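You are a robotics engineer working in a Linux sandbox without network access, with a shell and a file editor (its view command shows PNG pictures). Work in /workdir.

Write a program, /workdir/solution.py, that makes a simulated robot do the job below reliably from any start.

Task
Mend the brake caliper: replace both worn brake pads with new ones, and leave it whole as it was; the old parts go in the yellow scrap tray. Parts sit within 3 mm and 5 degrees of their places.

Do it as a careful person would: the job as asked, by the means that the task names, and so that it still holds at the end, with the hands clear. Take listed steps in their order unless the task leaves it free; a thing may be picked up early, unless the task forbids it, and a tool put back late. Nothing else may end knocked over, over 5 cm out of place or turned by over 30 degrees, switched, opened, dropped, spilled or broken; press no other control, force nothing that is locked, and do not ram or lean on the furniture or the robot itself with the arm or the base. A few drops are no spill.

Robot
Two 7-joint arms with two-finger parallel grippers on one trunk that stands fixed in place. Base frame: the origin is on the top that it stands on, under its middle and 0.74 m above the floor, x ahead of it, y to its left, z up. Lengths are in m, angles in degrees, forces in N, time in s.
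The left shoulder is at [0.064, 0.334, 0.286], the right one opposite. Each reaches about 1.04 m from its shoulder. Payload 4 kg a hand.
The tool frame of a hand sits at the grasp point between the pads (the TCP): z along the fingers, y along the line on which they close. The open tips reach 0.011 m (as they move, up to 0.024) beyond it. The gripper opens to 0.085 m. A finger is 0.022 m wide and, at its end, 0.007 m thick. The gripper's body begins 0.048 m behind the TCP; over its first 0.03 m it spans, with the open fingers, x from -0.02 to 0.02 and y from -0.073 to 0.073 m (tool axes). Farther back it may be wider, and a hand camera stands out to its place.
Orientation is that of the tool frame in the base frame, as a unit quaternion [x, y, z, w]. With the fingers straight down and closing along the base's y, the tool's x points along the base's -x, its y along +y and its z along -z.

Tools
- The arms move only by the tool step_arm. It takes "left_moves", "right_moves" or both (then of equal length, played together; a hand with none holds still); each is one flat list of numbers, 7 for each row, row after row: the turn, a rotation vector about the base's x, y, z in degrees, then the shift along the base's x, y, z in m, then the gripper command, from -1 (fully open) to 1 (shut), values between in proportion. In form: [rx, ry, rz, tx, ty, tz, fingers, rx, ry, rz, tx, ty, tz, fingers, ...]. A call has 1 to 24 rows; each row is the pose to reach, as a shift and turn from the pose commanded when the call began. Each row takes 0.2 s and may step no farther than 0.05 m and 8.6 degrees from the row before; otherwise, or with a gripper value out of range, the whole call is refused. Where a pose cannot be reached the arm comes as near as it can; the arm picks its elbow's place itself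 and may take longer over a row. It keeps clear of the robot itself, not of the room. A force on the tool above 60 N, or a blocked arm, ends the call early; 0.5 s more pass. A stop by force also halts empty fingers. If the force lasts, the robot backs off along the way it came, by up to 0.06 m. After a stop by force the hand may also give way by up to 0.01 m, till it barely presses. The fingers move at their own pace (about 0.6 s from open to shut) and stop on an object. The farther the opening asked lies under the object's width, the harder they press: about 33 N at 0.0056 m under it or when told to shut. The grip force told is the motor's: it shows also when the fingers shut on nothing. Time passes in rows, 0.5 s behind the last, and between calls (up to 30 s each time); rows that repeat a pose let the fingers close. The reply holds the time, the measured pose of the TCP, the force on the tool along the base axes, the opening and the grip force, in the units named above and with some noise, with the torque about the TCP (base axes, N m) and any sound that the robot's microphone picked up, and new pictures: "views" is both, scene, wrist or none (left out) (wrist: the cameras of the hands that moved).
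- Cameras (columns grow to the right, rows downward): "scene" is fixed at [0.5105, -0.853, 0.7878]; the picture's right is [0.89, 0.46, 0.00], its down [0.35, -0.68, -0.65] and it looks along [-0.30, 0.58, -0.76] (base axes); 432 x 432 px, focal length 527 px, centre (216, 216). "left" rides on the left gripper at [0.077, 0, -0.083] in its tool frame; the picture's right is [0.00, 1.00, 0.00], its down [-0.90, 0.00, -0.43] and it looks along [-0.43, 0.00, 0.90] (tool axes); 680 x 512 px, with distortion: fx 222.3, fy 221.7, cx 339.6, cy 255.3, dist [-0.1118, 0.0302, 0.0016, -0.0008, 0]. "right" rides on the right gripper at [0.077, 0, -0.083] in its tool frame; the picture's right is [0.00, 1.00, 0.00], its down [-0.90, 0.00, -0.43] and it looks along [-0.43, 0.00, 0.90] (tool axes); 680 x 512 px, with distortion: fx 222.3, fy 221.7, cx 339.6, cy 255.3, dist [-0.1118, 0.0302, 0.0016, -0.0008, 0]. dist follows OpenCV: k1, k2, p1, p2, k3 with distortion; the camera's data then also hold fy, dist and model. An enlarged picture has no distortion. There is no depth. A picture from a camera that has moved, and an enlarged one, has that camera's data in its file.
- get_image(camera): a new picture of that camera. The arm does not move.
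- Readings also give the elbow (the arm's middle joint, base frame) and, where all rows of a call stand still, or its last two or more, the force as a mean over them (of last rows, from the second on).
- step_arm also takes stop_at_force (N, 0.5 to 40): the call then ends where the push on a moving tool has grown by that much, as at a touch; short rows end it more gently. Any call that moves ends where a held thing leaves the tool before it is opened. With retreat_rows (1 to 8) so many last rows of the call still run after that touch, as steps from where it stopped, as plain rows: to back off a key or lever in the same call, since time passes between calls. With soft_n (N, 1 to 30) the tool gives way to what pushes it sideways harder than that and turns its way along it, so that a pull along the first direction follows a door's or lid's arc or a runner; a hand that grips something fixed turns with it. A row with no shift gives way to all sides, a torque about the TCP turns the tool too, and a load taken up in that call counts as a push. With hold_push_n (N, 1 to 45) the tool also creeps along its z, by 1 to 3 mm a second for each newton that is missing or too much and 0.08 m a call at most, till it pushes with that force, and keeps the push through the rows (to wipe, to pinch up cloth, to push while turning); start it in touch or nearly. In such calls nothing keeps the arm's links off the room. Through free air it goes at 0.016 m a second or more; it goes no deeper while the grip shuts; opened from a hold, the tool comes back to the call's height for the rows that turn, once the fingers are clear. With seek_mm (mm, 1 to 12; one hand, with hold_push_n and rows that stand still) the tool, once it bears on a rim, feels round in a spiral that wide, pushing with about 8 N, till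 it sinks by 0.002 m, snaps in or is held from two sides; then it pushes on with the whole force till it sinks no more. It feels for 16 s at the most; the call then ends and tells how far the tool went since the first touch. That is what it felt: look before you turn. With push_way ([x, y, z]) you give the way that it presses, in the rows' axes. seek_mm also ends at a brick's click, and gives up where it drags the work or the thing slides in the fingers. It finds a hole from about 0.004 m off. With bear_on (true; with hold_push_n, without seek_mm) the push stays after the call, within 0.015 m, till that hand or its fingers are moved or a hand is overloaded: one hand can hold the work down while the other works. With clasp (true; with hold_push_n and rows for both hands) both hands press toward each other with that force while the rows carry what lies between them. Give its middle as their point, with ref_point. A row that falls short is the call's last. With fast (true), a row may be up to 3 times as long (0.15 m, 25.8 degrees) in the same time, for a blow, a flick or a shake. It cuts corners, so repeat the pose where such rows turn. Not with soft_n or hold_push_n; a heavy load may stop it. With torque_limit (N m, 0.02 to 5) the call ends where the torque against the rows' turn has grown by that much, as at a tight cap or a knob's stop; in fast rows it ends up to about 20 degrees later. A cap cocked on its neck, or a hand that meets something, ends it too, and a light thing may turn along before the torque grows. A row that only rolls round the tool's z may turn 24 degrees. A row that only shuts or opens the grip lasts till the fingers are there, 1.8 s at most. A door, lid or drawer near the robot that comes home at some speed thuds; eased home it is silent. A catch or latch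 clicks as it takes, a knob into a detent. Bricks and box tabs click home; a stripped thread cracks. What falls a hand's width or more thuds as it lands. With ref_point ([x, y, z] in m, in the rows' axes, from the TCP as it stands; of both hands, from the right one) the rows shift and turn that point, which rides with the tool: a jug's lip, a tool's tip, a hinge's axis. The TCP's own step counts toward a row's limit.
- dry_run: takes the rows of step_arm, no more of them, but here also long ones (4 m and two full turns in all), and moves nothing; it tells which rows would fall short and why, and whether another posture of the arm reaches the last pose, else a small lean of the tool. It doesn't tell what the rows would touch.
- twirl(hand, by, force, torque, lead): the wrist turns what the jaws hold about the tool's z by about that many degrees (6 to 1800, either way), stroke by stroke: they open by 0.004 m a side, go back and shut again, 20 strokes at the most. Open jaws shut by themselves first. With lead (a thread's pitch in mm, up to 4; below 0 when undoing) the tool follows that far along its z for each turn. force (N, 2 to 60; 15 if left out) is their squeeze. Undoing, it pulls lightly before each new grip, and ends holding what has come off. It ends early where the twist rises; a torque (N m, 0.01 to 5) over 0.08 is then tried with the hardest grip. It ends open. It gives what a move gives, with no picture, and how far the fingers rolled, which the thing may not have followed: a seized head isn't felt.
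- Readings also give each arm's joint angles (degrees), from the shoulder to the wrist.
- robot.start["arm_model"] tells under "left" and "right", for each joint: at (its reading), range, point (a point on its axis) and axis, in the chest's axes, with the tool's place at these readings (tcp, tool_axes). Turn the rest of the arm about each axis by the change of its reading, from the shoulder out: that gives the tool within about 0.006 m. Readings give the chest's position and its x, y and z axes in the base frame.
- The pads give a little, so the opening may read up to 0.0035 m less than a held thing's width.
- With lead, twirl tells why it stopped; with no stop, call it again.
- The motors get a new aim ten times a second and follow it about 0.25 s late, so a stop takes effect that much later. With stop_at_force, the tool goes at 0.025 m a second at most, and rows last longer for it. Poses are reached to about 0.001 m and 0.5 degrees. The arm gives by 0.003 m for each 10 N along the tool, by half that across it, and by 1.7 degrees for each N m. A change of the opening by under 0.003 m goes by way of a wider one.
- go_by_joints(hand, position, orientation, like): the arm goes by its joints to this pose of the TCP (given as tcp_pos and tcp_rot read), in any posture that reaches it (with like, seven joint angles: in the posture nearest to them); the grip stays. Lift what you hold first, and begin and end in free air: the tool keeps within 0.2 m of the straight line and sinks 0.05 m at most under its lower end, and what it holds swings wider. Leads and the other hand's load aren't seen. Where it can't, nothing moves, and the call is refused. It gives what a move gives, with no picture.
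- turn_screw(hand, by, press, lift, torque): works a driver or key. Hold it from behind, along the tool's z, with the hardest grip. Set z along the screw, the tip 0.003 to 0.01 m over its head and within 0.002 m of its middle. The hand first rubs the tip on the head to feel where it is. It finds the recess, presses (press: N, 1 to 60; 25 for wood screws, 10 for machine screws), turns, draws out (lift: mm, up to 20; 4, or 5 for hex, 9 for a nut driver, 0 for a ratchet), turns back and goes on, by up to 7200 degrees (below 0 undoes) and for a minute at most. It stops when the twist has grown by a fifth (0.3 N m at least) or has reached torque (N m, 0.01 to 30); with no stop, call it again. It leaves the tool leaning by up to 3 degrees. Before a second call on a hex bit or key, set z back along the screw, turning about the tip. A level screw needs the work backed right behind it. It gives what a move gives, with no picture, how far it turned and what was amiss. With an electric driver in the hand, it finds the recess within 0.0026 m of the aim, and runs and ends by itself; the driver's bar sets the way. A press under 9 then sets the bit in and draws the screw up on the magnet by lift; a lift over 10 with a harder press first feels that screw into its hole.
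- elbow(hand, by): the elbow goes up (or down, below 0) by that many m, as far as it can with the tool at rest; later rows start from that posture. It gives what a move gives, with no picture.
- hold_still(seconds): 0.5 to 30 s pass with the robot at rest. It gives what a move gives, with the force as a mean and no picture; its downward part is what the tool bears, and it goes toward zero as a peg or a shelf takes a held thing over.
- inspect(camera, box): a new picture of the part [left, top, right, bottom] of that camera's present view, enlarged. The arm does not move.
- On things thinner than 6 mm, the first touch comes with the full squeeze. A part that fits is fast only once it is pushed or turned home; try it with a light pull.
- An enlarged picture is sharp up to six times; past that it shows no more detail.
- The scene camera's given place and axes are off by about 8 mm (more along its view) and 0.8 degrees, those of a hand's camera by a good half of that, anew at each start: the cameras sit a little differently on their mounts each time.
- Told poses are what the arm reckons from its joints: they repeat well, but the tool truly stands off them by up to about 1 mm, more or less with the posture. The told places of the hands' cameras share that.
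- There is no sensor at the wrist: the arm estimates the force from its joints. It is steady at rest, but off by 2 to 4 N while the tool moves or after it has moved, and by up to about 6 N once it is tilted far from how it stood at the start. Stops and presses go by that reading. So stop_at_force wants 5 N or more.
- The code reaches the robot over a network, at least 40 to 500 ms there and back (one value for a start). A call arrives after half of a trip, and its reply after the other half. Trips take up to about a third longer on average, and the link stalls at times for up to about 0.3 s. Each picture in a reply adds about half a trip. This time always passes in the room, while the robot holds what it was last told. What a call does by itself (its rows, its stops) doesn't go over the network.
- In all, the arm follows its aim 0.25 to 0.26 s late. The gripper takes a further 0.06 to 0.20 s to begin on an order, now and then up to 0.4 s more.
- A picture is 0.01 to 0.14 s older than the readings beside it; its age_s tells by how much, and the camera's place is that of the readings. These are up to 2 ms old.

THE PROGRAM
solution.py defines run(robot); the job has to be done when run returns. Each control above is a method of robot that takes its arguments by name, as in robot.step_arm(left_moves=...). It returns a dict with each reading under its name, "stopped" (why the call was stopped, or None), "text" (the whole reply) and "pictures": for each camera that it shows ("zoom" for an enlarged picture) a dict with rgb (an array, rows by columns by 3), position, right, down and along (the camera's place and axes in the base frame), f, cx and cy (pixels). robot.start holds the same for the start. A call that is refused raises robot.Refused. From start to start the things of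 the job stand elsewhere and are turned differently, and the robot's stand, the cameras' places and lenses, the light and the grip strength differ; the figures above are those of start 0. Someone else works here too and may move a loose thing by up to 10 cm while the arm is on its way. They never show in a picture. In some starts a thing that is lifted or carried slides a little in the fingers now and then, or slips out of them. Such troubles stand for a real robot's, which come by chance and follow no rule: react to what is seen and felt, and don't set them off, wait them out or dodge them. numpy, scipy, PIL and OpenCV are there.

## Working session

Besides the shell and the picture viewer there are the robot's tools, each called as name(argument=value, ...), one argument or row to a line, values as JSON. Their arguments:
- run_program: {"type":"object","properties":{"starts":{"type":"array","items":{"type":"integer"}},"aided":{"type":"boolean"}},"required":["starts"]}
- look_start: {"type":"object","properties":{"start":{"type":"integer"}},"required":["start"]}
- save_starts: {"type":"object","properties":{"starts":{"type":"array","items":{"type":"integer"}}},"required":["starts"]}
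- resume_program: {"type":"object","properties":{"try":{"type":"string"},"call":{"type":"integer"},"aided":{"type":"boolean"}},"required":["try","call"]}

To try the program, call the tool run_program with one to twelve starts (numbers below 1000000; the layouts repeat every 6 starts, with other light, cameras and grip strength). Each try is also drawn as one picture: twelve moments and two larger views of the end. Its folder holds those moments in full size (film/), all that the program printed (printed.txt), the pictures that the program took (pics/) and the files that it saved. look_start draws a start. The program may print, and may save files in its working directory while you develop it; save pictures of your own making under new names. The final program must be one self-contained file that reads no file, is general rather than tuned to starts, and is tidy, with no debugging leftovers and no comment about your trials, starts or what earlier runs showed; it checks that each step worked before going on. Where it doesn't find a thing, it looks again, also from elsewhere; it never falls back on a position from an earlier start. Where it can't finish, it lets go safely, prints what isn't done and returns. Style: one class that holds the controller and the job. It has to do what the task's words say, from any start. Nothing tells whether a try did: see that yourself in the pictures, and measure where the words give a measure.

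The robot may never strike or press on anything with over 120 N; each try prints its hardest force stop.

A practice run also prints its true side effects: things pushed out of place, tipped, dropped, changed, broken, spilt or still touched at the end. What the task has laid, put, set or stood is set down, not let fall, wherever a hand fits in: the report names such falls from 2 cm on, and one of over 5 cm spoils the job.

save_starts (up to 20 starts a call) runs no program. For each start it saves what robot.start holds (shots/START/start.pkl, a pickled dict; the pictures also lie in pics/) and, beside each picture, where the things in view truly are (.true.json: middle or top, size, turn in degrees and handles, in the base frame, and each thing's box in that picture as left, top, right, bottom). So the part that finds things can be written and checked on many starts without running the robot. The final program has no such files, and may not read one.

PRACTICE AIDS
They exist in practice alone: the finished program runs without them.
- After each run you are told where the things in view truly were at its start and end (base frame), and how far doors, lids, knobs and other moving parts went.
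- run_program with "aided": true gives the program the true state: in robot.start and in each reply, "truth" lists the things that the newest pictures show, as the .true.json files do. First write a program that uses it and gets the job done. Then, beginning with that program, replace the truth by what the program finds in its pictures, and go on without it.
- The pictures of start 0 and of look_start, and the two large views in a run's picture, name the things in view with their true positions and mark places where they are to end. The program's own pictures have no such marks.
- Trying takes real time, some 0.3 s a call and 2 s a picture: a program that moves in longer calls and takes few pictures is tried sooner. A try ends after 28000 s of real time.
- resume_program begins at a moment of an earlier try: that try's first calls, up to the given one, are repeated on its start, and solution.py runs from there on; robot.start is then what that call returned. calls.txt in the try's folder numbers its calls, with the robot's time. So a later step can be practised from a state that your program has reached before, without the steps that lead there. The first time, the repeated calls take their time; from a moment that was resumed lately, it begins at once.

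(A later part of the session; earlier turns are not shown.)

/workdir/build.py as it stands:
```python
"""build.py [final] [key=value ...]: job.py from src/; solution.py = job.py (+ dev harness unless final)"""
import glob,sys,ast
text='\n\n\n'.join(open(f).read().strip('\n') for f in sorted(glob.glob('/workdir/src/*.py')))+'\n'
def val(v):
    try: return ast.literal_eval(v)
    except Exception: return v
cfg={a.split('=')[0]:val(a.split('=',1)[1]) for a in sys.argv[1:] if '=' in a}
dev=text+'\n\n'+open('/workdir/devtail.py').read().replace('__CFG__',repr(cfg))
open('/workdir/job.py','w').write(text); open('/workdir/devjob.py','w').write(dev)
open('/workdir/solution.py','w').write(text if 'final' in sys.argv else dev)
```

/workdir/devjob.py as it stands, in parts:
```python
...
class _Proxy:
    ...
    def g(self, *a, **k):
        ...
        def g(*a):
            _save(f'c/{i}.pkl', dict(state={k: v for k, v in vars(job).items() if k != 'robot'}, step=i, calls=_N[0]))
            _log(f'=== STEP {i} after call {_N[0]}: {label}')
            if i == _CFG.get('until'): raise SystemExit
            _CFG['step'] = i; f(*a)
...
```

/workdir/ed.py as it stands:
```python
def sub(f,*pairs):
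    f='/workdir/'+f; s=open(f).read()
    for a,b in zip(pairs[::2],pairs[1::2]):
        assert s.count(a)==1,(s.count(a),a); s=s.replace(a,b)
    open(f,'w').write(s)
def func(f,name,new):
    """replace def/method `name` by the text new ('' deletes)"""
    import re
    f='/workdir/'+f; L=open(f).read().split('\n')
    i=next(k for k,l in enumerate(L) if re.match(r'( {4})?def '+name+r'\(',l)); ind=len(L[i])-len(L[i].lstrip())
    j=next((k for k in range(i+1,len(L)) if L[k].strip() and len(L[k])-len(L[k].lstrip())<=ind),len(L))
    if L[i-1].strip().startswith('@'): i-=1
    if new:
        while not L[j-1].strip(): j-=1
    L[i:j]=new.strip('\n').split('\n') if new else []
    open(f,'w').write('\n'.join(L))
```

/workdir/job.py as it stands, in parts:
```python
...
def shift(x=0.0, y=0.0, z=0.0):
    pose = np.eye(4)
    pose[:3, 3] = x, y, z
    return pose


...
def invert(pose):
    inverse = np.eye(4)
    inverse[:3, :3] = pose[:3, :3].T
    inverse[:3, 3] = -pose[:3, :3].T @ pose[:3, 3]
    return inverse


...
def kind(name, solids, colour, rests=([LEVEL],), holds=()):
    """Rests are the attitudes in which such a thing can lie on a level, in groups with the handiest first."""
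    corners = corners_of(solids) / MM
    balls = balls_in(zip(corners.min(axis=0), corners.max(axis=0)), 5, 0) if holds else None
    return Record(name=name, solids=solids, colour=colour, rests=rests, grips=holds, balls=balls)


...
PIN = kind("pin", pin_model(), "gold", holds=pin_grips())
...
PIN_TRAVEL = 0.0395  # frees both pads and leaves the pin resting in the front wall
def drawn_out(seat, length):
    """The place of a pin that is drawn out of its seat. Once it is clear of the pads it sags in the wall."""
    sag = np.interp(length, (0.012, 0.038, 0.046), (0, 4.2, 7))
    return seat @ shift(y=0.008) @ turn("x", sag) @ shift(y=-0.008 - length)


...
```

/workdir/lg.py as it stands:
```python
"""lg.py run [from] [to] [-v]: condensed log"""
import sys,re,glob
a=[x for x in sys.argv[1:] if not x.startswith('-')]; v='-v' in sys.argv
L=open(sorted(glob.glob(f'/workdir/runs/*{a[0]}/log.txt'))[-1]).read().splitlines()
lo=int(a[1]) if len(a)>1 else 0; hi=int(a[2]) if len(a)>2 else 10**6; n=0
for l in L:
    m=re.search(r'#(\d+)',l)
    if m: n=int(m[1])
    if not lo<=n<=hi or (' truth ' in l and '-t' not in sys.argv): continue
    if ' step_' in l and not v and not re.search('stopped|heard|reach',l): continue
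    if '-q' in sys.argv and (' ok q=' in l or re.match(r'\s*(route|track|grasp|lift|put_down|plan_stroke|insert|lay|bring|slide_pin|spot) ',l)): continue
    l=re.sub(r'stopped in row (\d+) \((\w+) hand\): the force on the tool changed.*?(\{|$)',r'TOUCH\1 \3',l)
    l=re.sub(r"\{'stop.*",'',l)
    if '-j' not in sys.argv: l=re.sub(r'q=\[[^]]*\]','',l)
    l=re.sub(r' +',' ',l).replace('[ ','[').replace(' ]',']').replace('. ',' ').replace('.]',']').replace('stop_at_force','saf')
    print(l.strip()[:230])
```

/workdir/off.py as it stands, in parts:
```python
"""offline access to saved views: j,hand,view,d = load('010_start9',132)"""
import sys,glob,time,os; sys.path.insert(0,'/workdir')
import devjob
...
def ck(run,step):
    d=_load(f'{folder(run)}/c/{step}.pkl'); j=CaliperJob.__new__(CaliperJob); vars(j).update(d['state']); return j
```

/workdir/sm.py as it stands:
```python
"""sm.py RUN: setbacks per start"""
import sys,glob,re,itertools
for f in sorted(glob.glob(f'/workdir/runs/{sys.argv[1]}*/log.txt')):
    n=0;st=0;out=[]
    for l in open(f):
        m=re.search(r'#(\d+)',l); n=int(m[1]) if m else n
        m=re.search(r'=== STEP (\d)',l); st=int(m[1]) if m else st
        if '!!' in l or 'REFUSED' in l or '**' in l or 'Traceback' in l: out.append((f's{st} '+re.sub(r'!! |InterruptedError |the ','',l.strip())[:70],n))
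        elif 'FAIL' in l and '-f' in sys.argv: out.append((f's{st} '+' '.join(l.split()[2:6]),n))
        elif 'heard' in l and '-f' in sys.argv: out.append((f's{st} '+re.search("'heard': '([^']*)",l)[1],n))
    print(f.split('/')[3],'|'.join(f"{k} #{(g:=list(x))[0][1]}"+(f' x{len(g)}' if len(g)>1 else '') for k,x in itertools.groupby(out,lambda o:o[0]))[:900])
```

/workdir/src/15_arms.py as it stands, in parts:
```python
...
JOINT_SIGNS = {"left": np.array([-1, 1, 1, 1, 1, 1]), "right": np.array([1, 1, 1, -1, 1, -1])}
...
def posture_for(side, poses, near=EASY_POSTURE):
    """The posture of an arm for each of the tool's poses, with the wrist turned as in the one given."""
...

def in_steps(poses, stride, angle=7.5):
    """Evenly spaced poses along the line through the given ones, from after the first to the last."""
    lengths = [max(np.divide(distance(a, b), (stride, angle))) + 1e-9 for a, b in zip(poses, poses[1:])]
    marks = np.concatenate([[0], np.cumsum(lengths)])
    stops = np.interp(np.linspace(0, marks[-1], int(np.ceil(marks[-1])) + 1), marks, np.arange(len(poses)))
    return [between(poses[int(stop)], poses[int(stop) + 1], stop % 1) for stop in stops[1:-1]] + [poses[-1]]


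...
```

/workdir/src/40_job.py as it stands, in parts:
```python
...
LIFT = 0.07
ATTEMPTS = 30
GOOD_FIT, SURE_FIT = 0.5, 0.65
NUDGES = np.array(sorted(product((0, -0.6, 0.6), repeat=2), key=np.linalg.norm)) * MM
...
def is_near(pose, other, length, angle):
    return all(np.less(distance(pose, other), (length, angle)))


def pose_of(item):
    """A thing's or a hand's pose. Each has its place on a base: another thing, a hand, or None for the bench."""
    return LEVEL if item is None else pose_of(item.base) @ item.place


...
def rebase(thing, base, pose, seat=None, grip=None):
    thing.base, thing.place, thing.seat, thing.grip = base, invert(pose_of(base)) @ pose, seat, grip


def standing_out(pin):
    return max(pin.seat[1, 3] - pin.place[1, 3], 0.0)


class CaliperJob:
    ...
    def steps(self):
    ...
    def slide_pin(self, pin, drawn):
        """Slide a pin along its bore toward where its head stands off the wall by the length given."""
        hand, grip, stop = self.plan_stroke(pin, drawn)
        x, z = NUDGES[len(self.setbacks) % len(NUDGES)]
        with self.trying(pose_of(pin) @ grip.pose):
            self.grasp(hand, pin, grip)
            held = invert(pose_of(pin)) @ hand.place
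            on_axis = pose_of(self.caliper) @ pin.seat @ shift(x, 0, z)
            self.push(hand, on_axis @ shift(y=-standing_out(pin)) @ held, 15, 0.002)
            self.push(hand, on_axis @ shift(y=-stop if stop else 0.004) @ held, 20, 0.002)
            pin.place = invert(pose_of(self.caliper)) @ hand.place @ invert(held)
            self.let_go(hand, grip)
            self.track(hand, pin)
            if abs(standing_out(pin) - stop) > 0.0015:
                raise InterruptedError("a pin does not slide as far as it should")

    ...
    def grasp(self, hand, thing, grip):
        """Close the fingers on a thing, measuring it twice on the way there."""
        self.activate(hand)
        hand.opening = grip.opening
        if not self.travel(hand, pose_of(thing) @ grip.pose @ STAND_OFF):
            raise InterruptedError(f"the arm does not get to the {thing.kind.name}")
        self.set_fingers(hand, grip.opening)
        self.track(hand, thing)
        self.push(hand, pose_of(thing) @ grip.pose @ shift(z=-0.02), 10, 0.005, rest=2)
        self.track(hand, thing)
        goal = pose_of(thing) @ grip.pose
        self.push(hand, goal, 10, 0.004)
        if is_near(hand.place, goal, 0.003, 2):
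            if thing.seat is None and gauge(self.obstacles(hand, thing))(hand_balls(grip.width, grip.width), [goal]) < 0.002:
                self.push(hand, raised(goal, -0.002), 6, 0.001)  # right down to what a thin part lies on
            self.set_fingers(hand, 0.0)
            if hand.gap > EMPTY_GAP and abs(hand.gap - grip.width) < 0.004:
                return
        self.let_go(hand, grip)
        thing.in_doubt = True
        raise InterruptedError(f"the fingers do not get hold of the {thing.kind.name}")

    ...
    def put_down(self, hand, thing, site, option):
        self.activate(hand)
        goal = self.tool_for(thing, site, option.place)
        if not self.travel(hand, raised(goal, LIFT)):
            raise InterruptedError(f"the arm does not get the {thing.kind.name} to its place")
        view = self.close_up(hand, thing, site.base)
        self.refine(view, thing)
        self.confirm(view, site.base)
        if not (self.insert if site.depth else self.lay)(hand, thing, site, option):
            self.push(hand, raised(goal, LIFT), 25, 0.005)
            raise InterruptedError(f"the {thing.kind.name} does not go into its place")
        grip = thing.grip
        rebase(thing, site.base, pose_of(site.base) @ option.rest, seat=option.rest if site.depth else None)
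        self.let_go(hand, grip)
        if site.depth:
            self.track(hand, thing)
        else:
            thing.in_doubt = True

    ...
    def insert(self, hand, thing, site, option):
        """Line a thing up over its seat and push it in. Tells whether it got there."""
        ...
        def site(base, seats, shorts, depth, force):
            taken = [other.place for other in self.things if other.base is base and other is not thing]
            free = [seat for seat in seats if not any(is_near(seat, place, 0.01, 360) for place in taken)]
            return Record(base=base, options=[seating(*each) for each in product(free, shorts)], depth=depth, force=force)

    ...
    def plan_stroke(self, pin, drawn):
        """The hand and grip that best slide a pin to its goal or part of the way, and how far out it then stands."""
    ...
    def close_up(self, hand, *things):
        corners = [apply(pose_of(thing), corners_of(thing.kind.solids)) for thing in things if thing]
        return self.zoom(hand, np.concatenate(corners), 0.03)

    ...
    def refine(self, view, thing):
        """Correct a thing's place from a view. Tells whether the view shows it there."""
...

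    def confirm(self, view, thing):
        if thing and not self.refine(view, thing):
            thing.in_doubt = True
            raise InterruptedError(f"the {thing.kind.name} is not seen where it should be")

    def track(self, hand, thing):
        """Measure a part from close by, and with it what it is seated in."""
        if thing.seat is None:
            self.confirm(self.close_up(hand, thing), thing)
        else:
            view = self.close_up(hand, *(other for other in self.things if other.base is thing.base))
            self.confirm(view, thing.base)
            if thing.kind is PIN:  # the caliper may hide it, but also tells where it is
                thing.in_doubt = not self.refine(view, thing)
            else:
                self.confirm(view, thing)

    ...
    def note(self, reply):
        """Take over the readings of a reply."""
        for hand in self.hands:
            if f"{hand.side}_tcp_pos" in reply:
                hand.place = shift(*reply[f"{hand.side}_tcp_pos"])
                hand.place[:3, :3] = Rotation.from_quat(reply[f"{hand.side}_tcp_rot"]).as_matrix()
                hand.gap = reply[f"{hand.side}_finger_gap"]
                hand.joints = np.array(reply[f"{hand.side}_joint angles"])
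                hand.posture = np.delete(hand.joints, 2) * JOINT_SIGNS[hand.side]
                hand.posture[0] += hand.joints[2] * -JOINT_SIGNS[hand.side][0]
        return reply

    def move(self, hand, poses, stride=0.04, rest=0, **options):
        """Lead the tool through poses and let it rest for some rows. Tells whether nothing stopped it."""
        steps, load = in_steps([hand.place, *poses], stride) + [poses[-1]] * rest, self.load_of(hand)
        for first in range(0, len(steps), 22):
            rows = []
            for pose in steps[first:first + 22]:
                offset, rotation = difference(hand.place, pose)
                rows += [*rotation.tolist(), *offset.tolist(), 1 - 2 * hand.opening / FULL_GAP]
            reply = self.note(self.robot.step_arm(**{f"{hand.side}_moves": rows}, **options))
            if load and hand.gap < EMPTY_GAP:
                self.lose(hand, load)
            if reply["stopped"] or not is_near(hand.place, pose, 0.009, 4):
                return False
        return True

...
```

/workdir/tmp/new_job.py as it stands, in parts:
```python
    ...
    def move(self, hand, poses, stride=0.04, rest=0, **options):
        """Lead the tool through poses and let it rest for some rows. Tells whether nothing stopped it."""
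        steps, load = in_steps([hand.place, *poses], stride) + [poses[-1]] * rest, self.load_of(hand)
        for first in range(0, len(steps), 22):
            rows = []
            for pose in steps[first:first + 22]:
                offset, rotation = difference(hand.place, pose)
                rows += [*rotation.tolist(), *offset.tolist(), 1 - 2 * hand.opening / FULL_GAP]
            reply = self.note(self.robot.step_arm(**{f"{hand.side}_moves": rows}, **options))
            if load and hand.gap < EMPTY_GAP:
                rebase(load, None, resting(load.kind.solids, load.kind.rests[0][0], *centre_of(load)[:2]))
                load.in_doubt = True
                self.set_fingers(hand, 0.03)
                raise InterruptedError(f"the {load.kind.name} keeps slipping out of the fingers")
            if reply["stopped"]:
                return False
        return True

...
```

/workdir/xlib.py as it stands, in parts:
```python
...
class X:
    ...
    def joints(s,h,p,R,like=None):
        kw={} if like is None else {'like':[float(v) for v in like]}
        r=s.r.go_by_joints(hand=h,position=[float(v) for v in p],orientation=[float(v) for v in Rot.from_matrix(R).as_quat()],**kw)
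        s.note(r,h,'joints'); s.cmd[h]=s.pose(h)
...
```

```bash
cd /workdir && python3 - <<'E'
import sys; sys.path.insert(0,'/workdir')
from ed import *
J='src/40_job.py'
sub(J,'''                hand.posture = np.delete(hand.joints, 2) * JOINT_SIGNS[hand.side]
                hand.posture[0] += hand.joints[2] * -JOINT_SIGNS[hand.side][0]
''','''                hand.posture = JOINT_SIGNS[hand.side] * [hand.joints[0] - hand.joints[2], hand.joints[1], *hand.joints[3:]]
''','''            if reply["stopped"] or not is_near(hand.place, pose, 0.009, 4):
''','''            if reply["stopped"]:
''','''            rows = []
            for pose in steps[first''','''            if not is_near(hand.place, steps[first], *LONGEST_ROW):
                return False
            rows = []
            for pose in steps[first''','ATTEMPTS = 30\n','LONGEST_ROW = 0.05, 8.6\nATTEMPTS = 30\n')
sub('src/15_arms.py','angle=7.5','angle=7.2')
E
python3 build.py; cat > tmp/a.py <<'E'
from off import *
for run in ('018_start13','018_start14','018_start17','018_start12','018_start15'):
  for st,drawn in ((2,PIN_TRAVEL),(5,0)):
    j=ck(run,st); j.setbacks=[]
    for pin in j.pins:
        while abs(standing_out(pin)-drawn)>.0015:
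            t=time.time(); h,g,stop=j.plan_stroke(pin,drawn)
            print(run[4:],st,h.side,(g.pose@shift(z=.018))[1,3].round(3),(g.pose[:3,2]*100).round(),f'c={g.cost:.1f} {stop*1e3:.0f}',posture_for(h.side,pose_of(pin)@g.pose).round(),f'{time.time()-t:.0f}s')
            pin.place=drawn_out(pin.seat,stop)
E
python3 - < tmp/a.py
```

```text
start13 2 left -0.021 [ -0. -50. -87.] c=1.0 16 [-13.  21. 139.  -4.  50.  -2.] 2s
start13 2 left -0.005 [ -0. -50. -87.] c=1.8 40 [-13.  21. 139.  -4.  50.  -2.] 1s
start13 2 left -0.021 [ -0. -50. -87.] c=1.0 40 [-22.  22. 137.  -9.  50.  -7.] 0s
start13 5 left -0.006 [ -0. -57. -82.] c=0.8 23 [-14.  21. 142.  -4.  47.  -3.] 3s
start13 5 left -0.021 [ -0. -50. -87.] c=1.0 0 [-14.  18. 144.  -4.  46.  -3.] 2s
start13 5 left -0.015 [-50.  -9. -86.] c=2.5 0 [-81.  21. 142.  10.  46. -86.] 2s
start14 2 left -0.021 [-50.   0. -87.] c=3.2 40 [-52.  21. 140.   9.  49.  96.] 1s
start14 2 left -0.018 [-25. -26. -93.] c=1.8 40 [-30.  17. 138.  -5.  46. -52.] 0s
start14 5 left -0.021 [-50.   0. -87.] c=3.2 0 [-68.  22. 142.   6.  46. -96.] 2s
start14 5 left -0.021 [-24. -34. -91.] c=2.1 0 [-38.  16. 142. -10.  42. 124.] 2s
start17 2 left -0.021 [ -0. -50. -87.] c=1.0 24 [-16.  22. 137.  -5.  50.  -3.] 2s
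start17 2 left -0.012 [ -0. -57. -82.] c=0.1 40 [-16.  24. 138.  -5.  51.  -3.] 0s
start17 2 left -0.021 [ -0. -50. -87.] c=1.0 40 [-25.  23. 136. -11.  51.  -8.] 0s
start17 5 left -0.011 [ -0. -57. -82.] c=1.1 16 [-18.  21. 143.  -6.  47.  -4.] 3s
start17 5 left -0.021 [ -0. -50. -87.] c=1.0 0 [-17.  20. 141.  -6.  48.  -4.] 1s
start17 5 left -0.015 [-50.  -9. -86.] c=2.5 0 [-81.  22. 140.  10.  47.  95.] 2s
start12 2 right -0.015 [  0.  17. -98.] c=0.5 40 [  3.  16. 134.  -1.  41.  -2.] 0s
start12 2 right -0.015 [  0.  17. -98.] c=0.5 40 [ 12.  16. 134.   2.  41.   5.] 0s
start12 5 right -0.015 [   0.    9. -100.] c=0.5 0 [  4.  20. 128.  -0.  42.  -1.] 0s
start12 5 right -0.015 [   0.    9. -100.] c=0.5 0 [ 11.  20. 128.   2.  42.   5.] 0s
start15 2 left -0.015 [   0.    0. -100.] c=0.5 40 [-15.  17. 129.  -0.  34.  86.] 0s
start15 2 left -0.015 [   0.    0. -100.] c=0.5 40 [-16.  13. 136.  -0.  31.  85.] 0s
start15 5 left -0.015 [   0.    0. -100.] c=0.5 0 [ -2.  19. 129.  -9.  33. -74.] 1s
start15 5 left -0.015 [   0.    0. -100.] c=0.5 0 [ -0.  15. 136. -10.  30. 109.] 1s
```

```bash
cd /workdir && python3 lg.py 018_start13 335 390 -v 2>/dev/null| grep -v "refine pin\|step_1 " | cut -c1-175 | sed 's/cm=[^ ]* q0=[^ ]* //' | tail -42; grep -h "saf=20\|stop_at_force=20" runs/018_start1[2567]/log.txt | sed 's/q=\[[^]]*\]//' | cut -c1-130
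```

```text
#349 step_3 r t=810.7 p=[127.8 285.2 115.2] F=[-2.6 -0.9 -2.1] gap=11.6 saf=15
#350 step_15 r t=814.6 p=[156.2 281.3 115.5] F=[-3.7 -0.6 -3.2] gap=11.6 saf=20
#352 step_5 r t=818.3 p=[159.2 263.2 146.3] F=[-0.8 -0.9 -0.5] gap=20.1
#353 refine caliper ok q=0.93 d=[-0.5 -0.3 -0.4 -0 -0 -0.3] place=[202.9 263.6 0.1 0.1 -0.1 -98.2]
slide_pin pin
plan_stroke pin
-> left [0 -12 16] z [-0 -50 -87] cost=1.0 0.0 cpu 0
grasp left pin
#354 step_3 r t=822.8 p=[159.7 262.9 246.8] F=[0.3 -0.4 -0.6] gap=20.1
#355 step_22 r t=828.0 p=[367.9 -229.3 460.1] F=[-0.7 0.0 -1.0] gap=20.1
#357 step_10 l t=832.2 p=[171.4 290 184.7] F=[-1.4 -1.7 -1.4] gap=20.4
#358 step_9 l t=834.9 p=[171.8 289.4 143.4] F=[-2.3 0.9 -1.3] gap=20.4 saf=15
#360 refine caliper ok q=0.76 d=[0.4 -1.5 0.9 -0 0.2 0.2] place=[201.3 263.5 1 0.2 0 -98]
#361 step_5 l t=840.8 p=[162.2 290.4 131.2] F=[-0.1 -0.4 -2.0] gap=20.4 saf=10
#362 refine caliper ok q=0.81 d=[-0.1 -0.5 -0.2 -0 -0 -0.1] place=[200.9 263.7 0.8 0.2 0 -98.1]
#363 step_5 l t=845.6 p=[153 292.1 114.5] F=[1.1 -0.6 -1.7] gap=20.4 saf=10
#366 step_7 l t=850.2 p=[163.3 290.3 115] F=[-7.1 -1.2 -3.1] gap=11.2 saf=20
#368 step_5 l t=853.8 p=[184.2 286.7 146.2] F=[-0.2 -1.0 -3.5] gap=20.1
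#369 refine caliper ok q=0.78 d=[-0 0.7 0.3 0 -0.1 0.1] place=[201.6 263.6 1.1 0.2 -0.1 -98]
locate pin
#370 step_4 l t=858.0 p=[159 286.2 266.8] F=[-0.1 -1.1 -4.7] gap=20.1
#371 hold_0 r t=859.5 p=[360.5 -249.7 470.6] F=[1.2 -1.6 0.2] gap=20.1 seconds=0.5
slide_pin pin
plan_stroke pin
-> left [9 -13 16] z [-50 -9 -86] cost=2.5 0.0 cpu 2
grasp left pin
#373 step_22 l t=869.3 p=[115.9 228.4 145.1] F=[1.6 -0.5 1.1] gap=20.1
#376 refine caliper ok q=0.88 d=[-0.6 1.5 -1 -0.1 0.1 0.3] place=[203.1 264 0.1 0.2 0 -97.7]
#377 step_6 l t=876.6 p=[113.9 235.4 126] F=[1.4 1.6 0.9] gap=20.1 saf=10
#378 refine caliper ok q=0.84 d=[-0.2 -0.3 -0 -0 -0.1 0] place=[202.9 264.2 0.1 0.1 0 -97.7]
#379 step_6 l t=881.7 p=[114.9 245.3 107] F=[0.2 1.6 0.4] gap=20.1 saf=10
#381 step_4 l t=884.9 p=[115.6 245.5 113.3] F=[0.9 1.5 -4.6] gap=11.2 saf=15
#382 step_22 l t=890.2 p=[155.6 240.7 113] F=[-11.2 -0.3 -5.0] gap=11.6 saf=20
#385 step_5 l t=895.3 p=[162.9 222.9 143.8] F=[0.4 2.9 -0.9] gap=20.7
#386 refine caliper ok q=0.90 d=[3.1 2.1 -0.2 0 0.1 2.2] place=[204.6 260.9 -0.1 0.2 0.1 -95.4]
=== STEP 6 after call 386: put the cover back on
bring cover
route cover
-> left w=36 cost=0.4 z=[-21 37 -91] to caliper [0 0 106] up [0 0 100] z [4 42 -90] cpu 0
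grasp left cover
#387 step_2 l t=899.7 p=[162.9 223.2 183.7] F=[-0.4 2.2 -2.8] gap=44.9
!! time limit
   #54 step_20 r t=108.8 p=[ 317.7 -314.5  116.3] F=[-0.9 0.6 -2.0] gap=11.2  stop_at_force=20  
   #66 step_20 r t=135.1 p=[ 309.1 -272.7  114.9] F=[0.2 -0.8 -1.8] gap=11.2  stop_at_force=20  
   #159 step_22 r t=336.6 p=[ 274.4 -318.   116.5] F=[6.0 -0.4 -1.9] gap=11.2  stop_at_force=20  
   #160 step_1 r t=337.7 p=[ 274.2 -318.   116.6] F=[10.4 -0.7 -4.7] gap=11.2  stop_at_force=20  
   #173 step_22 r t=367.7 p=[ 271.1 -276.1  115.9] F=[6.4 -1.0 -0.8] gap=11.2  stop_at_force=20  
   #174 step_1 r t=368.8 p=[ 271.1 -275.9  116. ] F=[12.3 -4.9 -3.2] gap=11.2  stop_at_force=20  
   #56 step_20 l t=95.9 p=[356.8 290.5 117.2] F=[-4.4 1.8 1.4] gap=11.2  stop_at_force=20  
   #69 step_20 l t=121.1 p=[316.3 297.6 116. ] F=[-0.3 2.1 1.1] gap=11.2  stop_at_force=20  
   #162 step_22 l t=311.7 p=[349.2 250.8 117. ] F=[3.1 12.6 -0.2] gap=11.2  stop_at_force=20  
   #176 step_22 l t=342.4 p=[308.3 259.6 116.1] F=[3.2 12.8 0.6] gap=11.2  stop_at_force=20  
   #55 step_20 r t=94.3 p=[ 290.2 -341.3  116.6] F=[-0.7 -1.9 -1.5] gap=11.2  stop_at_force=20  {'head pan, tilt': [-26.1, 65.4]}
   #68 step_20 r t=120.1 p=[ 296.5 -300.2  116.2] F=[-1.0 -0.6 -1.9] gap=11.2  stop_at_force=20  {'head pan, tilt': [-26.1, 65.4]}
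   #168 step_22 r t=308.6 p=[ 250.4 -336.3  117. ] F=[6.4 -1.8 -2.1] gap=11.2  stop_at_force=20  {'head pan, tilt': [-26.1, 65.4]}
   #181 step_22 r t=335.0 p=[ 257.5 -295.4  116.2] F=[5.9 -2.8 -1.3] gap=11.2  stop_at_force=20  {'head pan, tilt': [-26.1, 65.4]}
   #53 step_20 l t=94.5 p=[118.8 272.9 115.1] F=[1.9 0.0 0.1] gap=11.7  stop_at_force=20  
   #66 step_20 l t=120.8 p=[119.7 241.3 113.6] F=[1.6 -0.1 -1.4] gap=11.3  stop_at_force=20  
   #198 step_22 r t=391.3 p=[159.5 267.5 114.7] F=[-6.7 3.7 -5.8] gap=11.3  stop_at_force=20  
   #213 step_22 l t=426.2 p=[156.4 226.8 114.1] F=[-8.3 1.3 -3.2] gap=11.3  stop_at_force=20  
```

```bash
cd /workdir
python3 - <<'E'
import sys; sys.path.insert(0,'/workdir')
from ed import *
J='src/40_job.py'
func(J,'confirm','''
    def confirm(self, view, thing):
        """Go on only if a view shows a thing. A pin may be hidden by the caliper, which then tells where it is."""
        thing.in_doubt = not self.refine(view, thing)
        if thing.in_doubt and thing.kind is not PIN:
            raise InterruptedError(f"the {thing.kind.name} is not seen where it should be")
''')
func(J,'track','''
    def track(self, hand, thing):
        """Measure a part from close by, and with it what it is seated in."""
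        if thing.seat is None:
            view = self.close_up(hand, thing)
        else:
            view = self.close_up(hand, *(other for other in self.things if other.base is thing.base))
            self.confirm(view, thing.base)
        self.confirm(view, thing)
''')
sub(J,'''shift(y=-stop if stop else 0.004) @ held, 20, 0.002)
            pin.place = invert(pose_of(self.caliper)) @ hand.place @ invert(held)
''','''shift(y=-stop if stop else 0.005) @ held, 8, 0.0015)
            pin.place, pin.in_doubt = invert(pose_of(self.caliper)) @ hand.place @ invert(held), True
''','''        self.refine(view, thing)
        self.confirm(view, site.base)
        if not (''','''        self.refine(view, thing)
        if site.base:
            self.confirm(view, site.base)
        if not (''','''        grip = thing.grip
        rebase(''','''        grip, thing.in_doubt = thing.grip, True
        rebase(''','''            self.track(hand, thing)
        else:
            thing.in_doubt = True
''','''            self.track(hand, thing)
''')
E
python3 build.py hook=/workdir/hook_drop.py
```

```text
(no output)
```

run_program(
  starts=[18,19,20,21,22,23,25,26,29,31],
  aided=true,
)

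```text
start 18: the program ran to its end; ended at 373 s after 214 calls; force stops 0; side effects: none; picture: runs/020_start18/film.png
truly, at the start (base frame, m): brake caliper middle [0.228, -0.302, 0.056], turned 95.0 degrees; new brake pad middle [0.249, -0.607, 0.039], turned 80.0 degrees; new brake pad middle [0.16, -0.592, 0.039], turned 80.0 degrees; pad pin middle [0.241, -0.322, 0.098], turned 95.0 degrees; pad pin middle [0.237, -0.28, 0.098], turned 95.0 degrees; dust cover middle [0.228, -0.302, 0.116], turned 95.0 degrees; yellow scrap tray top [0.233, -0.022, 0.004], turned 57.0 degrees; brake pad board middle [0.197, -0.598, 0.016], turned 80.0 degrees; yellow scrap tray middle [0.233, -0.022, 0.02], turned 57.0 degrees
truly, at the end (base frame, m): brake caliper middle [0.228, -0.302, 0.056], turned 95.0 degrees; new brake pad middle [0.221, -0.302, 0.09], turned 95.0 degrees; new brake pad middle [0.234, -0.301, 0.09], turned -85.0 degrees; pad pin middle [0.241, -0.322, 0.098], turned 95.0 degrees; pad pin middle [0.237, -0.28, 0.098], turned 96.0 degrees; dust cover middle [0.228, -0.302, 0.116], turned 95.0 degrees; worn brake pad middle [0.266, -0.044, 0.007], turned 57.0 degrees; worn brake pad middle [0.202, -0.002, 0.007], turned 56.0 degrees; yellow scrap tray top [0.233, -0.022, 0.004], turned 57.0 degrees

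start 19: the program ran to its end; ended at 902 s after 474 calls; force stops 0; side effects: none; picture: runs/020_start19/film.png
truly, at the start (base frame, m): brake caliper middle [0.201, 0.264, 0.056], turned -98.0 degrees; new brake pad middle [0.114, 0.557, 0.039], turned -103.0 degrees; new brake pad middle [0.201, 0.537, 0.039], turned -103.0 degrees; pad pin middle [0.193, 0.286, 0.098], turned -98.0 degrees; pad pin middle [0.187, 0.245, 0.098], turned -98.0 degrees; dust cover middle [0.201, 0.264, 0.116], turned -98.0 degrees; yellow scrap tray top [0.232, 0.002, 0.004], turned -119.0 degrees; brake caliper leaflet middle [0.483, 0.207, 0.133], turned -89.0 degrees; yellow scrap tray middle [0.232, 0.002, 0.02], turned -119.0 degrees; teal t-shirt middle [0.515, 0.892, 0.038], its own corners (two of the hem, then the upper outer ends) [[0.387, 0.941, 0.006], [0.457, 0.784, 0.006], [0.534, 0.811, 0.018], [0.478, 0.945, 0.005]], the middle of its top edge [0.558, 0.81, 0.008], 13% lying open; washing basket middle [0.393, 0.884, 0.043], turned -90.0 degrees; brake pad board middle [0.165, 0.545, 0.016], turned -103.0 degrees; teal t-shirt middle [0.263, 0.882, 0.04], its own corners (two of the hem, then the upper outer ends) [[0.328, 0.902, 0.006], [0.316, 0.912, 0.006], [0.348, 0.877, 0.005], [0.299, 0.997, 0.044]], the middle of its top edge [0.215, 0.914, 0.08], 12% lying open
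truly, at the end (base frame, m): brake caliper middle [0.201, 0.264, 0.056], turned -98.0 degrees; new brake pad middle [0.207, 0.263, 0.09], turned -98.0 degrees; new brake pad middle [0.195, 0.264, 0.09], turned 82.0 degrees; pad pin middle [0.193, 0.286, 0.098], turned -98.0 degrees; pad pin middle [0.147, 0.249, 0.096], turned -98.0 degrees; dust cover middle [0.08, 0.138, 0.01], turned -60.0 degrees; worn brake pad middle [0.198, 0.022, 0.007], turned 120.0 degrees; worn brake pad middle [0.264, -0.019, 0.007], turned 121.0 degrees; yellow scrap tray top [0.232, 0.002, 0.004], turned -119.0 degrees; brake pad board middle [0.165, 0.545, 0.016], turned -103.0 degrees; brake caliper leaflet middle [0.483, 0.207, 0.133], turned -89.0 degrees; yellow scrap tray middle [0.232, 0.002, 0.02], turned -119.0 degrees

start 20: the program ran to its end; ended at 460 s after 218 calls; force stops 0; side effects: none; picture: runs/020_start20/film.png
truly, at the start (base frame, m): brake caliper middle [0.207, 0.28, 0.056], turned -66.0 degrees; new brake pad middle [0.12, 0.556, 0.039], turned -90.0 degrees; new brake pad middle [0.21, 0.555, 0.039], turned -90.0 degrees; pad pin middle [0.188, 0.295, 0.098], turned -66.0 degrees; pad pin middle [0.205, 0.257, 0.098], turned -66.0 degrees; dust cover middle [0.207, 0.28, 0.116], turned -66.0 degrees; yellow scrap tray top [0.185, 0.01, 0.004], turned -110.0 degrees; brake caliper leaflet middle [0.472, 0.195, 0.133], turned -103.0 degrees; yellow scrap tray middle [0.185, 0.01, 0.02], turned -110.0 degrees; brake pad board middle [0.173, 0.556, 0.016], turned -90.0 degrees
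truly, at the end (base frame, m): brake caliper middle [0.207, 0.28, 0.056], turned -66.0 degrees; new brake pad middle [0.213, 0.283, 0.09], turned -66.0 degrees; new brake pad middle [0.201, 0.277, 0.09], turned 114.0 degrees; pad pin middle [0.188, 0.295, 0.098], turned -66.0 degrees; pad pin middle [0.205, 0.257, 0.098], turned -66.0 degrees; dust cover middle [0.207, 0.28, 0.116], turned -66.0 degrees; worn brake pad middle [0.15, 0.024, 0.007], turned 100.0 degrees; worn brake pad middle [0.223, -0.004, 0.007], turned 131.0 degrees; yellow scrap tray top [0.186, 0.01, 0.004], turned -110.0 degrees; brake caliper leaflet middle [0.472, 0.195, 0.133], turned -103.0 degrees

start 21: the program ran to its end; ended at 391 s after 224 calls; force stops 0; side effects: none; picture: runs/020_start21/film.png
truly, at the start (base frame, m): brake caliper middle [0.32, 0.211, 0.056], turned 169.0 degrees; new brake pad middle [0.559, 0.261, 0.039], turned -171.0 degrees; new brake pad middle [0.572, 0.172, 0.039], turned -171.0 degrees; pad pin middle [0.344, 0.218, 0.098], turned 169.0 degrees; pad pin middle [0.302, 0.226, 0.098], turned 169.0 degrees; dust cover middle [0.32, 0.211, 0.116], turned 169.0 degrees; yellow scrap tray top [0.064, 0.166, 0.004], turned 178.0 degrees; brake caliper leaflet middle [0.319, -0.088, 0.133], turned 174.0 degrees; brake pad board middle [0.567, 0.209, 0.016], turned -171.0 degrees
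truly, at the end (base frame, m): brake caliper middle [0.32, 0.211, 0.056], turned 169.0 degrees; new brake pad middle [0.321, 0.218, 0.09], turned -11.0 degrees; new brake pad middle [0.319, 0.205, 0.09], turned 169.0 degrees; pad pin middle [0.343, 0.218, 0.098], turned 169.0 degrees; pad pin middle [0.302, 0.226, 0.098], turned 169.0 degrees; dust cover middle [0.32, 0.211, 0.116], turned 169.0 degrees; worn brake pad middle [0.063, 0.205, 0.007], turned -123.0 degrees; worn brake pad middle [0.064, 0.126, 0.007], turned -92.0 degrees; yellow scrap tray top [0.063, 0.166, 0.004], turned 178.0 degrees; brake caliper leaflet middle [0.319, -0.088, 0.133], turned 174.0 degrees

start 22: the program ran to its end; ended at 430 s after 236 calls; force stops 0; side effects: none; picture: runs/020_start22/film.png
truly, at the start (base frame, m): brake caliper middle [0.208, -0.311, 0.056], turned 83.0 degrees; new brake pad middle [0.26, -0.584, 0.039], turned 87.0 degrees; new brake pad middle [0.17, -0.579, 0.039], turned 87.0 degrees; pad pin middle [0.216, -0.333, 0.098], turned 83.0 degrees; pad pin middle [0.221, -0.292, 0.098], turned 83.0 degrees; dust cover middle [0.208, -0.311, 0.116], turned 83.0 degrees; yellow scrap tray top [0.206, -0.013, 0.004], turned 84.0 degrees; brake pad board middle [0.207, -0.581, 0.016], turned 87.0 degrees
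truly, at the end (base frame, m): brake caliper middle [0.208, -0.311, 0.056], turned 83.0 degrees; new brake pad middle [0.201, -0.31, 0.09], turned 83.0 degrees; new brake pad middle [0.214, -0.312, 0.09], turned -97.0 degrees; pad pin middle [0.216, -0.332, 0.098], turned 83.0 degrees; pad pin middle [0.221, -0.291, 0.098], turned 83.0 degrees; dust cover middle [0.208, -0.31, 0.116], turned 83.0 degrees; worn brake pad middle [0.169, -0.009, 0.007], turned -96.0 degrees; worn brake pad middle [0.244, -0.015, 0.007], turned -126.0 degrees; yellow scrap tray top [0.206, -0.013, 0.004], turned 84.0 degrees

start 23: the program ran to its end; ended at 426 s after 236 calls; force stops 0; side effects: none; picture: runs/020_start23/film.png
truly, at the start (base frame, m): brake caliper middle [0.204, 0.25, 0.056], turned -98.0 degrees; new brake pad middle [0.111, 0.536, 0.039], turned -86.0 degrees; new brake pad middle [0.201, 0.542, 0.039], turned -86.0 degrees; pad pin middle [0.196, 0.273, 0.098], turned -98.0 degrees; pad pin middle [0.19, 0.231, 0.098], turned -98.0 degrees; dust cover middle [0.204, 0.25, 0.116], turned -98.0 degrees; yellow scrap tray top [0.195, -0.015, 0.004], turned -88.0 degrees; brake caliper leaflet middle [0.462, 0.219, 0.133], turned -87.0 degrees; yellow scrap tray middle [0.195, -0.015, 0.02], turned -88.0 degrees; brake pad board middle [0.164, 0.539, 0.016], turned -86.0 degrees
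truly, at the end (base frame, m): brake caliper middle [0.204, 0.25, 0.056], turned -98.0 degrees; new brake pad middle [0.21, 0.249, 0.09], turned -99.0 degrees; new brake pad middle [0.197, 0.251, 0.09], turned 82.0 degrees; pad pin middle [0.196, 0.272, 0.098], turned -98.0 degrees; pad pin middle [0.19, 0.231, 0.098], turned -98.0 degrees; dust cover middle [0.204, 0.25, 0.116], turned -98.0 degrees; worn brake pad middle [0.156, -0.016, 0.007], turned 121.0 degrees; worn brake pad middle [0.234, -0.015, 0.007], turned 122.0 degrees; yellow scrap tray top [0.195, -0.015, 0.004], turned -88.0 degrees; brake caliper leaflet middle [0.462, 0.219, 0.133], turned -87.0 degrees

start 25: the program ran to its end; ended at 149 s after 72 calls; force stops 0; side effects: none; picture: runs/020_start25/film.png
truly, at the start (base frame, m): brake caliper middle [0.201, 0.264, 0.056], turned -98.0 degrees; new brake pad middle [0.114, 0.557, 0.039], turned -103.0 degrees; new brake pad middle [0.201, 0.537, 0.039], turned -103.0 degrees; pad pin middle [0.193, 0.286, 0.098], turned -98.0 degrees; pad pin middle [0.187, 0.245, 0.098], turned -98.0 degrees; dust cover middle [0.201, 0.264, 0.116], turned -98.0 degrees; yellow scrap tray top [0.232, 0.002, 0.004], turned -119.0 degrees; brake caliper leaflet middle [0.483, 0.207, 0.133], turned -89.0 degrees; yellow scrap tray middle [0.232, 0.002, 0.02], turned -119.0 degrees; brake pad board middle [0.165, 0.545, 0.016], turned -103.0 degrees
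truly, at the end (base frame, m): brake caliper middle [0.201, 0.264, 0.056], turned -98.0 degrees; new brake pad middle [0.114, 0.557, 0.039], turned -103.0 degrees; new brake pad middle [0.201, 0.537, 0.039], turned -103.0 degrees; pad pin middle [0.153, 0.292, 0.096], turned -99.0 degrees; pad pin middle [0.187, 0.245, 0.098], turned -98.0 degrees; dust cover middle [0.041, 0.198, 0.01], turned -60.0 degrees; worn brake pad middle [0.21, 0.262, 0.09], turned -98.0 degrees; worn brake pad middle [0.192, 0.265, 0.09], turned 82.0 degrees; yellow scrap tray top [0.232, 0.002, 0.004], turned -119.0 degrees; brake caliper leaflet middle [0.483, 0.207, 0.133], turned -89.0 degrees
Stopped, as no hand has room to slide a pin. Not done: draw the pins; lay the worn pads in the scrap tray; set the new pads in; push the pins home; put the cover back on; check the scrap tray.

start 26: the program ran to its end; ended at 417 s after 218 calls; force stops 0; side effects: none; picture: runs/020_start26/film.png
truly, at the start (base frame, m): brake caliper middle [0.207, 0.28, 0.056], turned -66.0 degrees; new brake pad middle [0.12, 0.556, 0.039], turned -90.0 degrees; new brake pad middle [0.21, 0.555, 0.039], turned -90.0 degrees; pad pin middle [0.188, 0.295, 0.098], turned -66.0 degrees; pad pin middle [0.205, 0.257, 0.098], turned -66.0 degrees; dust cover middle [0.207, 0.28, 0.116], turned -66.0 degrees; yellow scrap tray top [0.185, 0.01, 0.004], turned -110.0 degrees; brake caliper leaflet middle [0.472, 0.195, 0.133], turned -103.0 degrees; yellow scrap tray middle [0.185, 0.01, 0.02], turned -110.0 degrees
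truly, at the end (base frame, m): brake caliper middle [0.207, 0.28, 0.056], turned -66.0 degrees; new brake pad middle [0.213, 0.283, 0.09], turned -66.0 degrees; new brake pad middle [0.201, 0.278, 0.09], turned 114.0 degrees; pad pin middle [0.188, 0.295, 0.098], turned -66.0 degrees; pad pin middle [0.205, 0.256, 0.098], turned -66.0 degrees; dust cover middle [0.207, 0.28, 0.116], turned -66.0 degrees; worn brake pad middle [0.15, 0.023, 0.007], turned 100.0 degrees; worn brake pad middle [0.221, -0.004, 0.007], turned 130.0 degrees; yellow scrap tray top [0.185, 0.01, 0.004], turned -110.0 degrees; brake caliper leaflet middle [0.472, 0.195, 0.133], turned -103.0 degrees

start 29: the program ran to its end; ended at 484 s after 240 calls; force stops 0; side effects: none; picture: runs/020_start29/film.png
truly, at the start (base frame, m): brake caliper middle [0.204, 0.25, 0.056], turned -98.0 degrees; new brake pad middle [0.111, 0.536, 0.039], turned -86.0 degrees; new brake pad middle [0.201, 0.542, 0.039], turned -86.0 degrees; pad pin middle [0.196, 0.273, 0.098], turned -98.0 degrees; pad pin middle [0.19, 0.231, 0.098], turned -98.0 degrees; dust cover middle [0.204, 0.25, 0.116], turned -98.0 degrees; yellow scrap tray top [0.195, -0.015, 0.004], turned -88.0 degrees; brake caliper leaflet middle [0.462, 0.219, 0.133], turned -87.0 degrees; yellow scrap tray middle [0.195, -0.015, 0.02], turned -88.0 degrees; brake pad board middle [0.164, 0.539, 0.016], turned -86.0 degrees; washing basket middle [0.393, 0.884, 0.043], turned -90.0 degrees
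truly, at the end (base frame, m): brake caliper middle [0.204, 0.25, 0.056], turned -98.0 degrees; new brake pad middle [0.21, 0.25, 0.09], turned -98.0 degrees; new brake pad middle [0.197, 0.251, 0.09], turned 82.0 degrees; pad pin middle [0.196, 0.273, 0.098], turned -98.0 degrees; pad pin middle [0.19, 0.231, 0.098], turned -98.0 degrees; dust cover middle [0.204, 0.25, 0.116], turned -98.0 degrees; worn brake pad middle [0.158, -0.015, 0.007], turned 121.0 degrees; worn brake pad middle [0.233, -0.015, 0.007], turned 122.0 degrees; yellow scrap tray top [0.195, -0.015, 0.004], turned -88.0 degrees; brake caliper leaflet middle [0.462, 0.219, 0.133], turned -87.0 degrees

start 31: the program ran to its end; ended at 444 s after 260 calls; force stops 0; side effects: none; picture: runs/020_start31/film.png
truly, at the start (base frame, m): brake caliper middle [0.201, 0.264, 0.056], turned -98.0 degrees; new brake pad middle [0.114, 0.557, 0.039], turned -103.0 degrees; new brake pad middle [0.201, 0.537, 0.039], turned -103.0 degrees; pad pin middle [0.193, 0.286, 0.098], turned -98.0 degrees; pad pin middle [0.187, 0.245, 0.098], turned -98.0 degrees; dust cover middle [0.201, 0.264, 0.116], turned -98.0 degrees; yellow scrap tray top [0.232, 0.002, 0.004], turned -119.0 degrees; brake caliper leaflet middle [0.483, 0.207, 0.133], turned -89.0 degrees; yellow scrap tray middle [0.232, 0.002, 0.02], turned -119.0 degrees; brake pad board middle [0.165, 0.545, 0.016], turned -103.0 degrees
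truly, at the end (base frame, m): brake caliper middle [0.201, 0.264, 0.056], turned -98.0 degrees; new brake pad middle [0.207, 0.263, 0.09], turned -98.0 degrees; new brake pad middle [0.194, 0.264, 0.09], turned 82.0 degrees; pad pin middle [0.193, 0.286, 0.098], turned -98.0 degrees; pad pin middle [0.187, 0.244, 0.098], turned -97.0 degrees; dust cover middle [0.201, 0.264, 0.116], turned -98.0 degrees; worn brake pad middle [0.199, 0.023, 0.007], turned 121.0 degrees; worn brake pad middle [0.268, -0.016, 0.007], turned -29.0 degrees; yellow scrap tray top [0.232, 0.002, 0.004], turned -119.0 degrees; brake caliper leaflet middle [0.483, 0.207, 0.133], turned -89.0 degrees
```

```bash
cd /workdir; python3 sm.py 020 -f
```

```text
020_start18 s1 pop #33|s6 snap #201
020_start19 s1 pop #33|s2 pin FAIL q=0.36 cm=0.46 #51|s2 pin FAIL q=0.53 cm=0.52 #78|s5 pin FAIL q=0.59 cm=0.57 #176|s5 a pin does not slide as far as it should #183 x2|s5 pin FAIL q=0.65 cm=0.66 #218|s5 pin FAIL q=0.53 cm=0.61 #220|s5 pin FAIL q=0.55 cm=0.68 #227|s5 a pin does not slide as far as it should #227|s5 pin FAIL q=0.58 cm=0.68 #235|s5 pin FAIL q=0.34 cm=0.60 #237|s5 pin FAIL q=0.65 cm=0.64 #244|s5 a pin does not slide as far as it should #244|s5 pin FAIL q=0.85 cm=0.81 #251|s5 pin FAIL q=0.70 cm=0.75 #253|s5 a pin does not slide as far as it should #260|s5 pin FAIL q=0.58 cm=0.79 #266|s5 pin FAIL q=0.55 cm=0.77 #268|s5 a pin does not slide as far as it should #275|s5 pin FAIL q=0.71 cm=0.67 #281|s5 pin FAIL q=0.28 cm=0.48 #283|s5 pin FAIL q=0.69 cm=0.67 #290|s5 a pin does not slide as far as it should #290|s5 pin FAIL q=0.78 cm=0.80 #297|s5 pin FAIL q=0.63 cm=0.69 #299|s5 a pin does not 
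020_start20 s1 pop #33|s5 pin FAIL q=0.31 cm=0.49 #169|s6 snap #205
020_start21 s1 pop #35|s3 worn pad FAIL q=0.33 #89|s3 worn pad FAIL q=0.43 #108|s6 cover FAIL q=0.22 cm=0.65 #189|s6 cover is not seen where it should be #189|s6 cover FAIL q=0.20 cm=0.52 #192|s6 snap #211
020_start22 s1 pop #33|s4 new pad keeps slipping out of fingers #148|s4 new pad FAIL q=0.06 #151
020_start23 s1 pop #33|s2 pin FAIL q=0.31 cm=0.49 #47|s2 pin FAIL q=0.45 cm=0.46 #49|s2 pin FAIL q=0.47 cm=0.51 #74|s2 pin FAIL q=0.49 cm=0.52 #76|s5 pin FAIL q=0.34 cm=0.47 #190|s6 snap #223
020_start25 s1 pop #33|s2 pin FAIL q=0.40 cm=0.46 #48|s2 pin FAIL q=0.38 cm=0.49 #50|s2 a pin does not slide as far as it should #70|s2 RuntimeError no hand has room to slide a pin #70
020_start26 s1 pop #33|s6 snap #204
020_start29 s1 pop #33|s2 pin FAIL q=0.20 cm=0.47 #49|s2 pin FAIL q=0.44 cm=0.49 #51|s2 pin FAIL q=0.42 cm=0.51 #76 x2|s6 snap #227
020_start31 s1 pop #33|s2 pin FAIL q=0.23 cm=0.49 #49|s2 pin FAIL q=0.33 cm=0.50 #51|s2 pin FAIL q=0.44 cm=0.56 #77|s2 pin FAIL q=0.47 cm=0.57 #79|s3 worn pad FAIL q=0.39 #112|s3 worn pad is not seen where it should be #112|s3 worn pad FAIL q=0.44 #115|s5 pin FAIL q=0.24 cm=0.62 #210|s6 snap #247
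```

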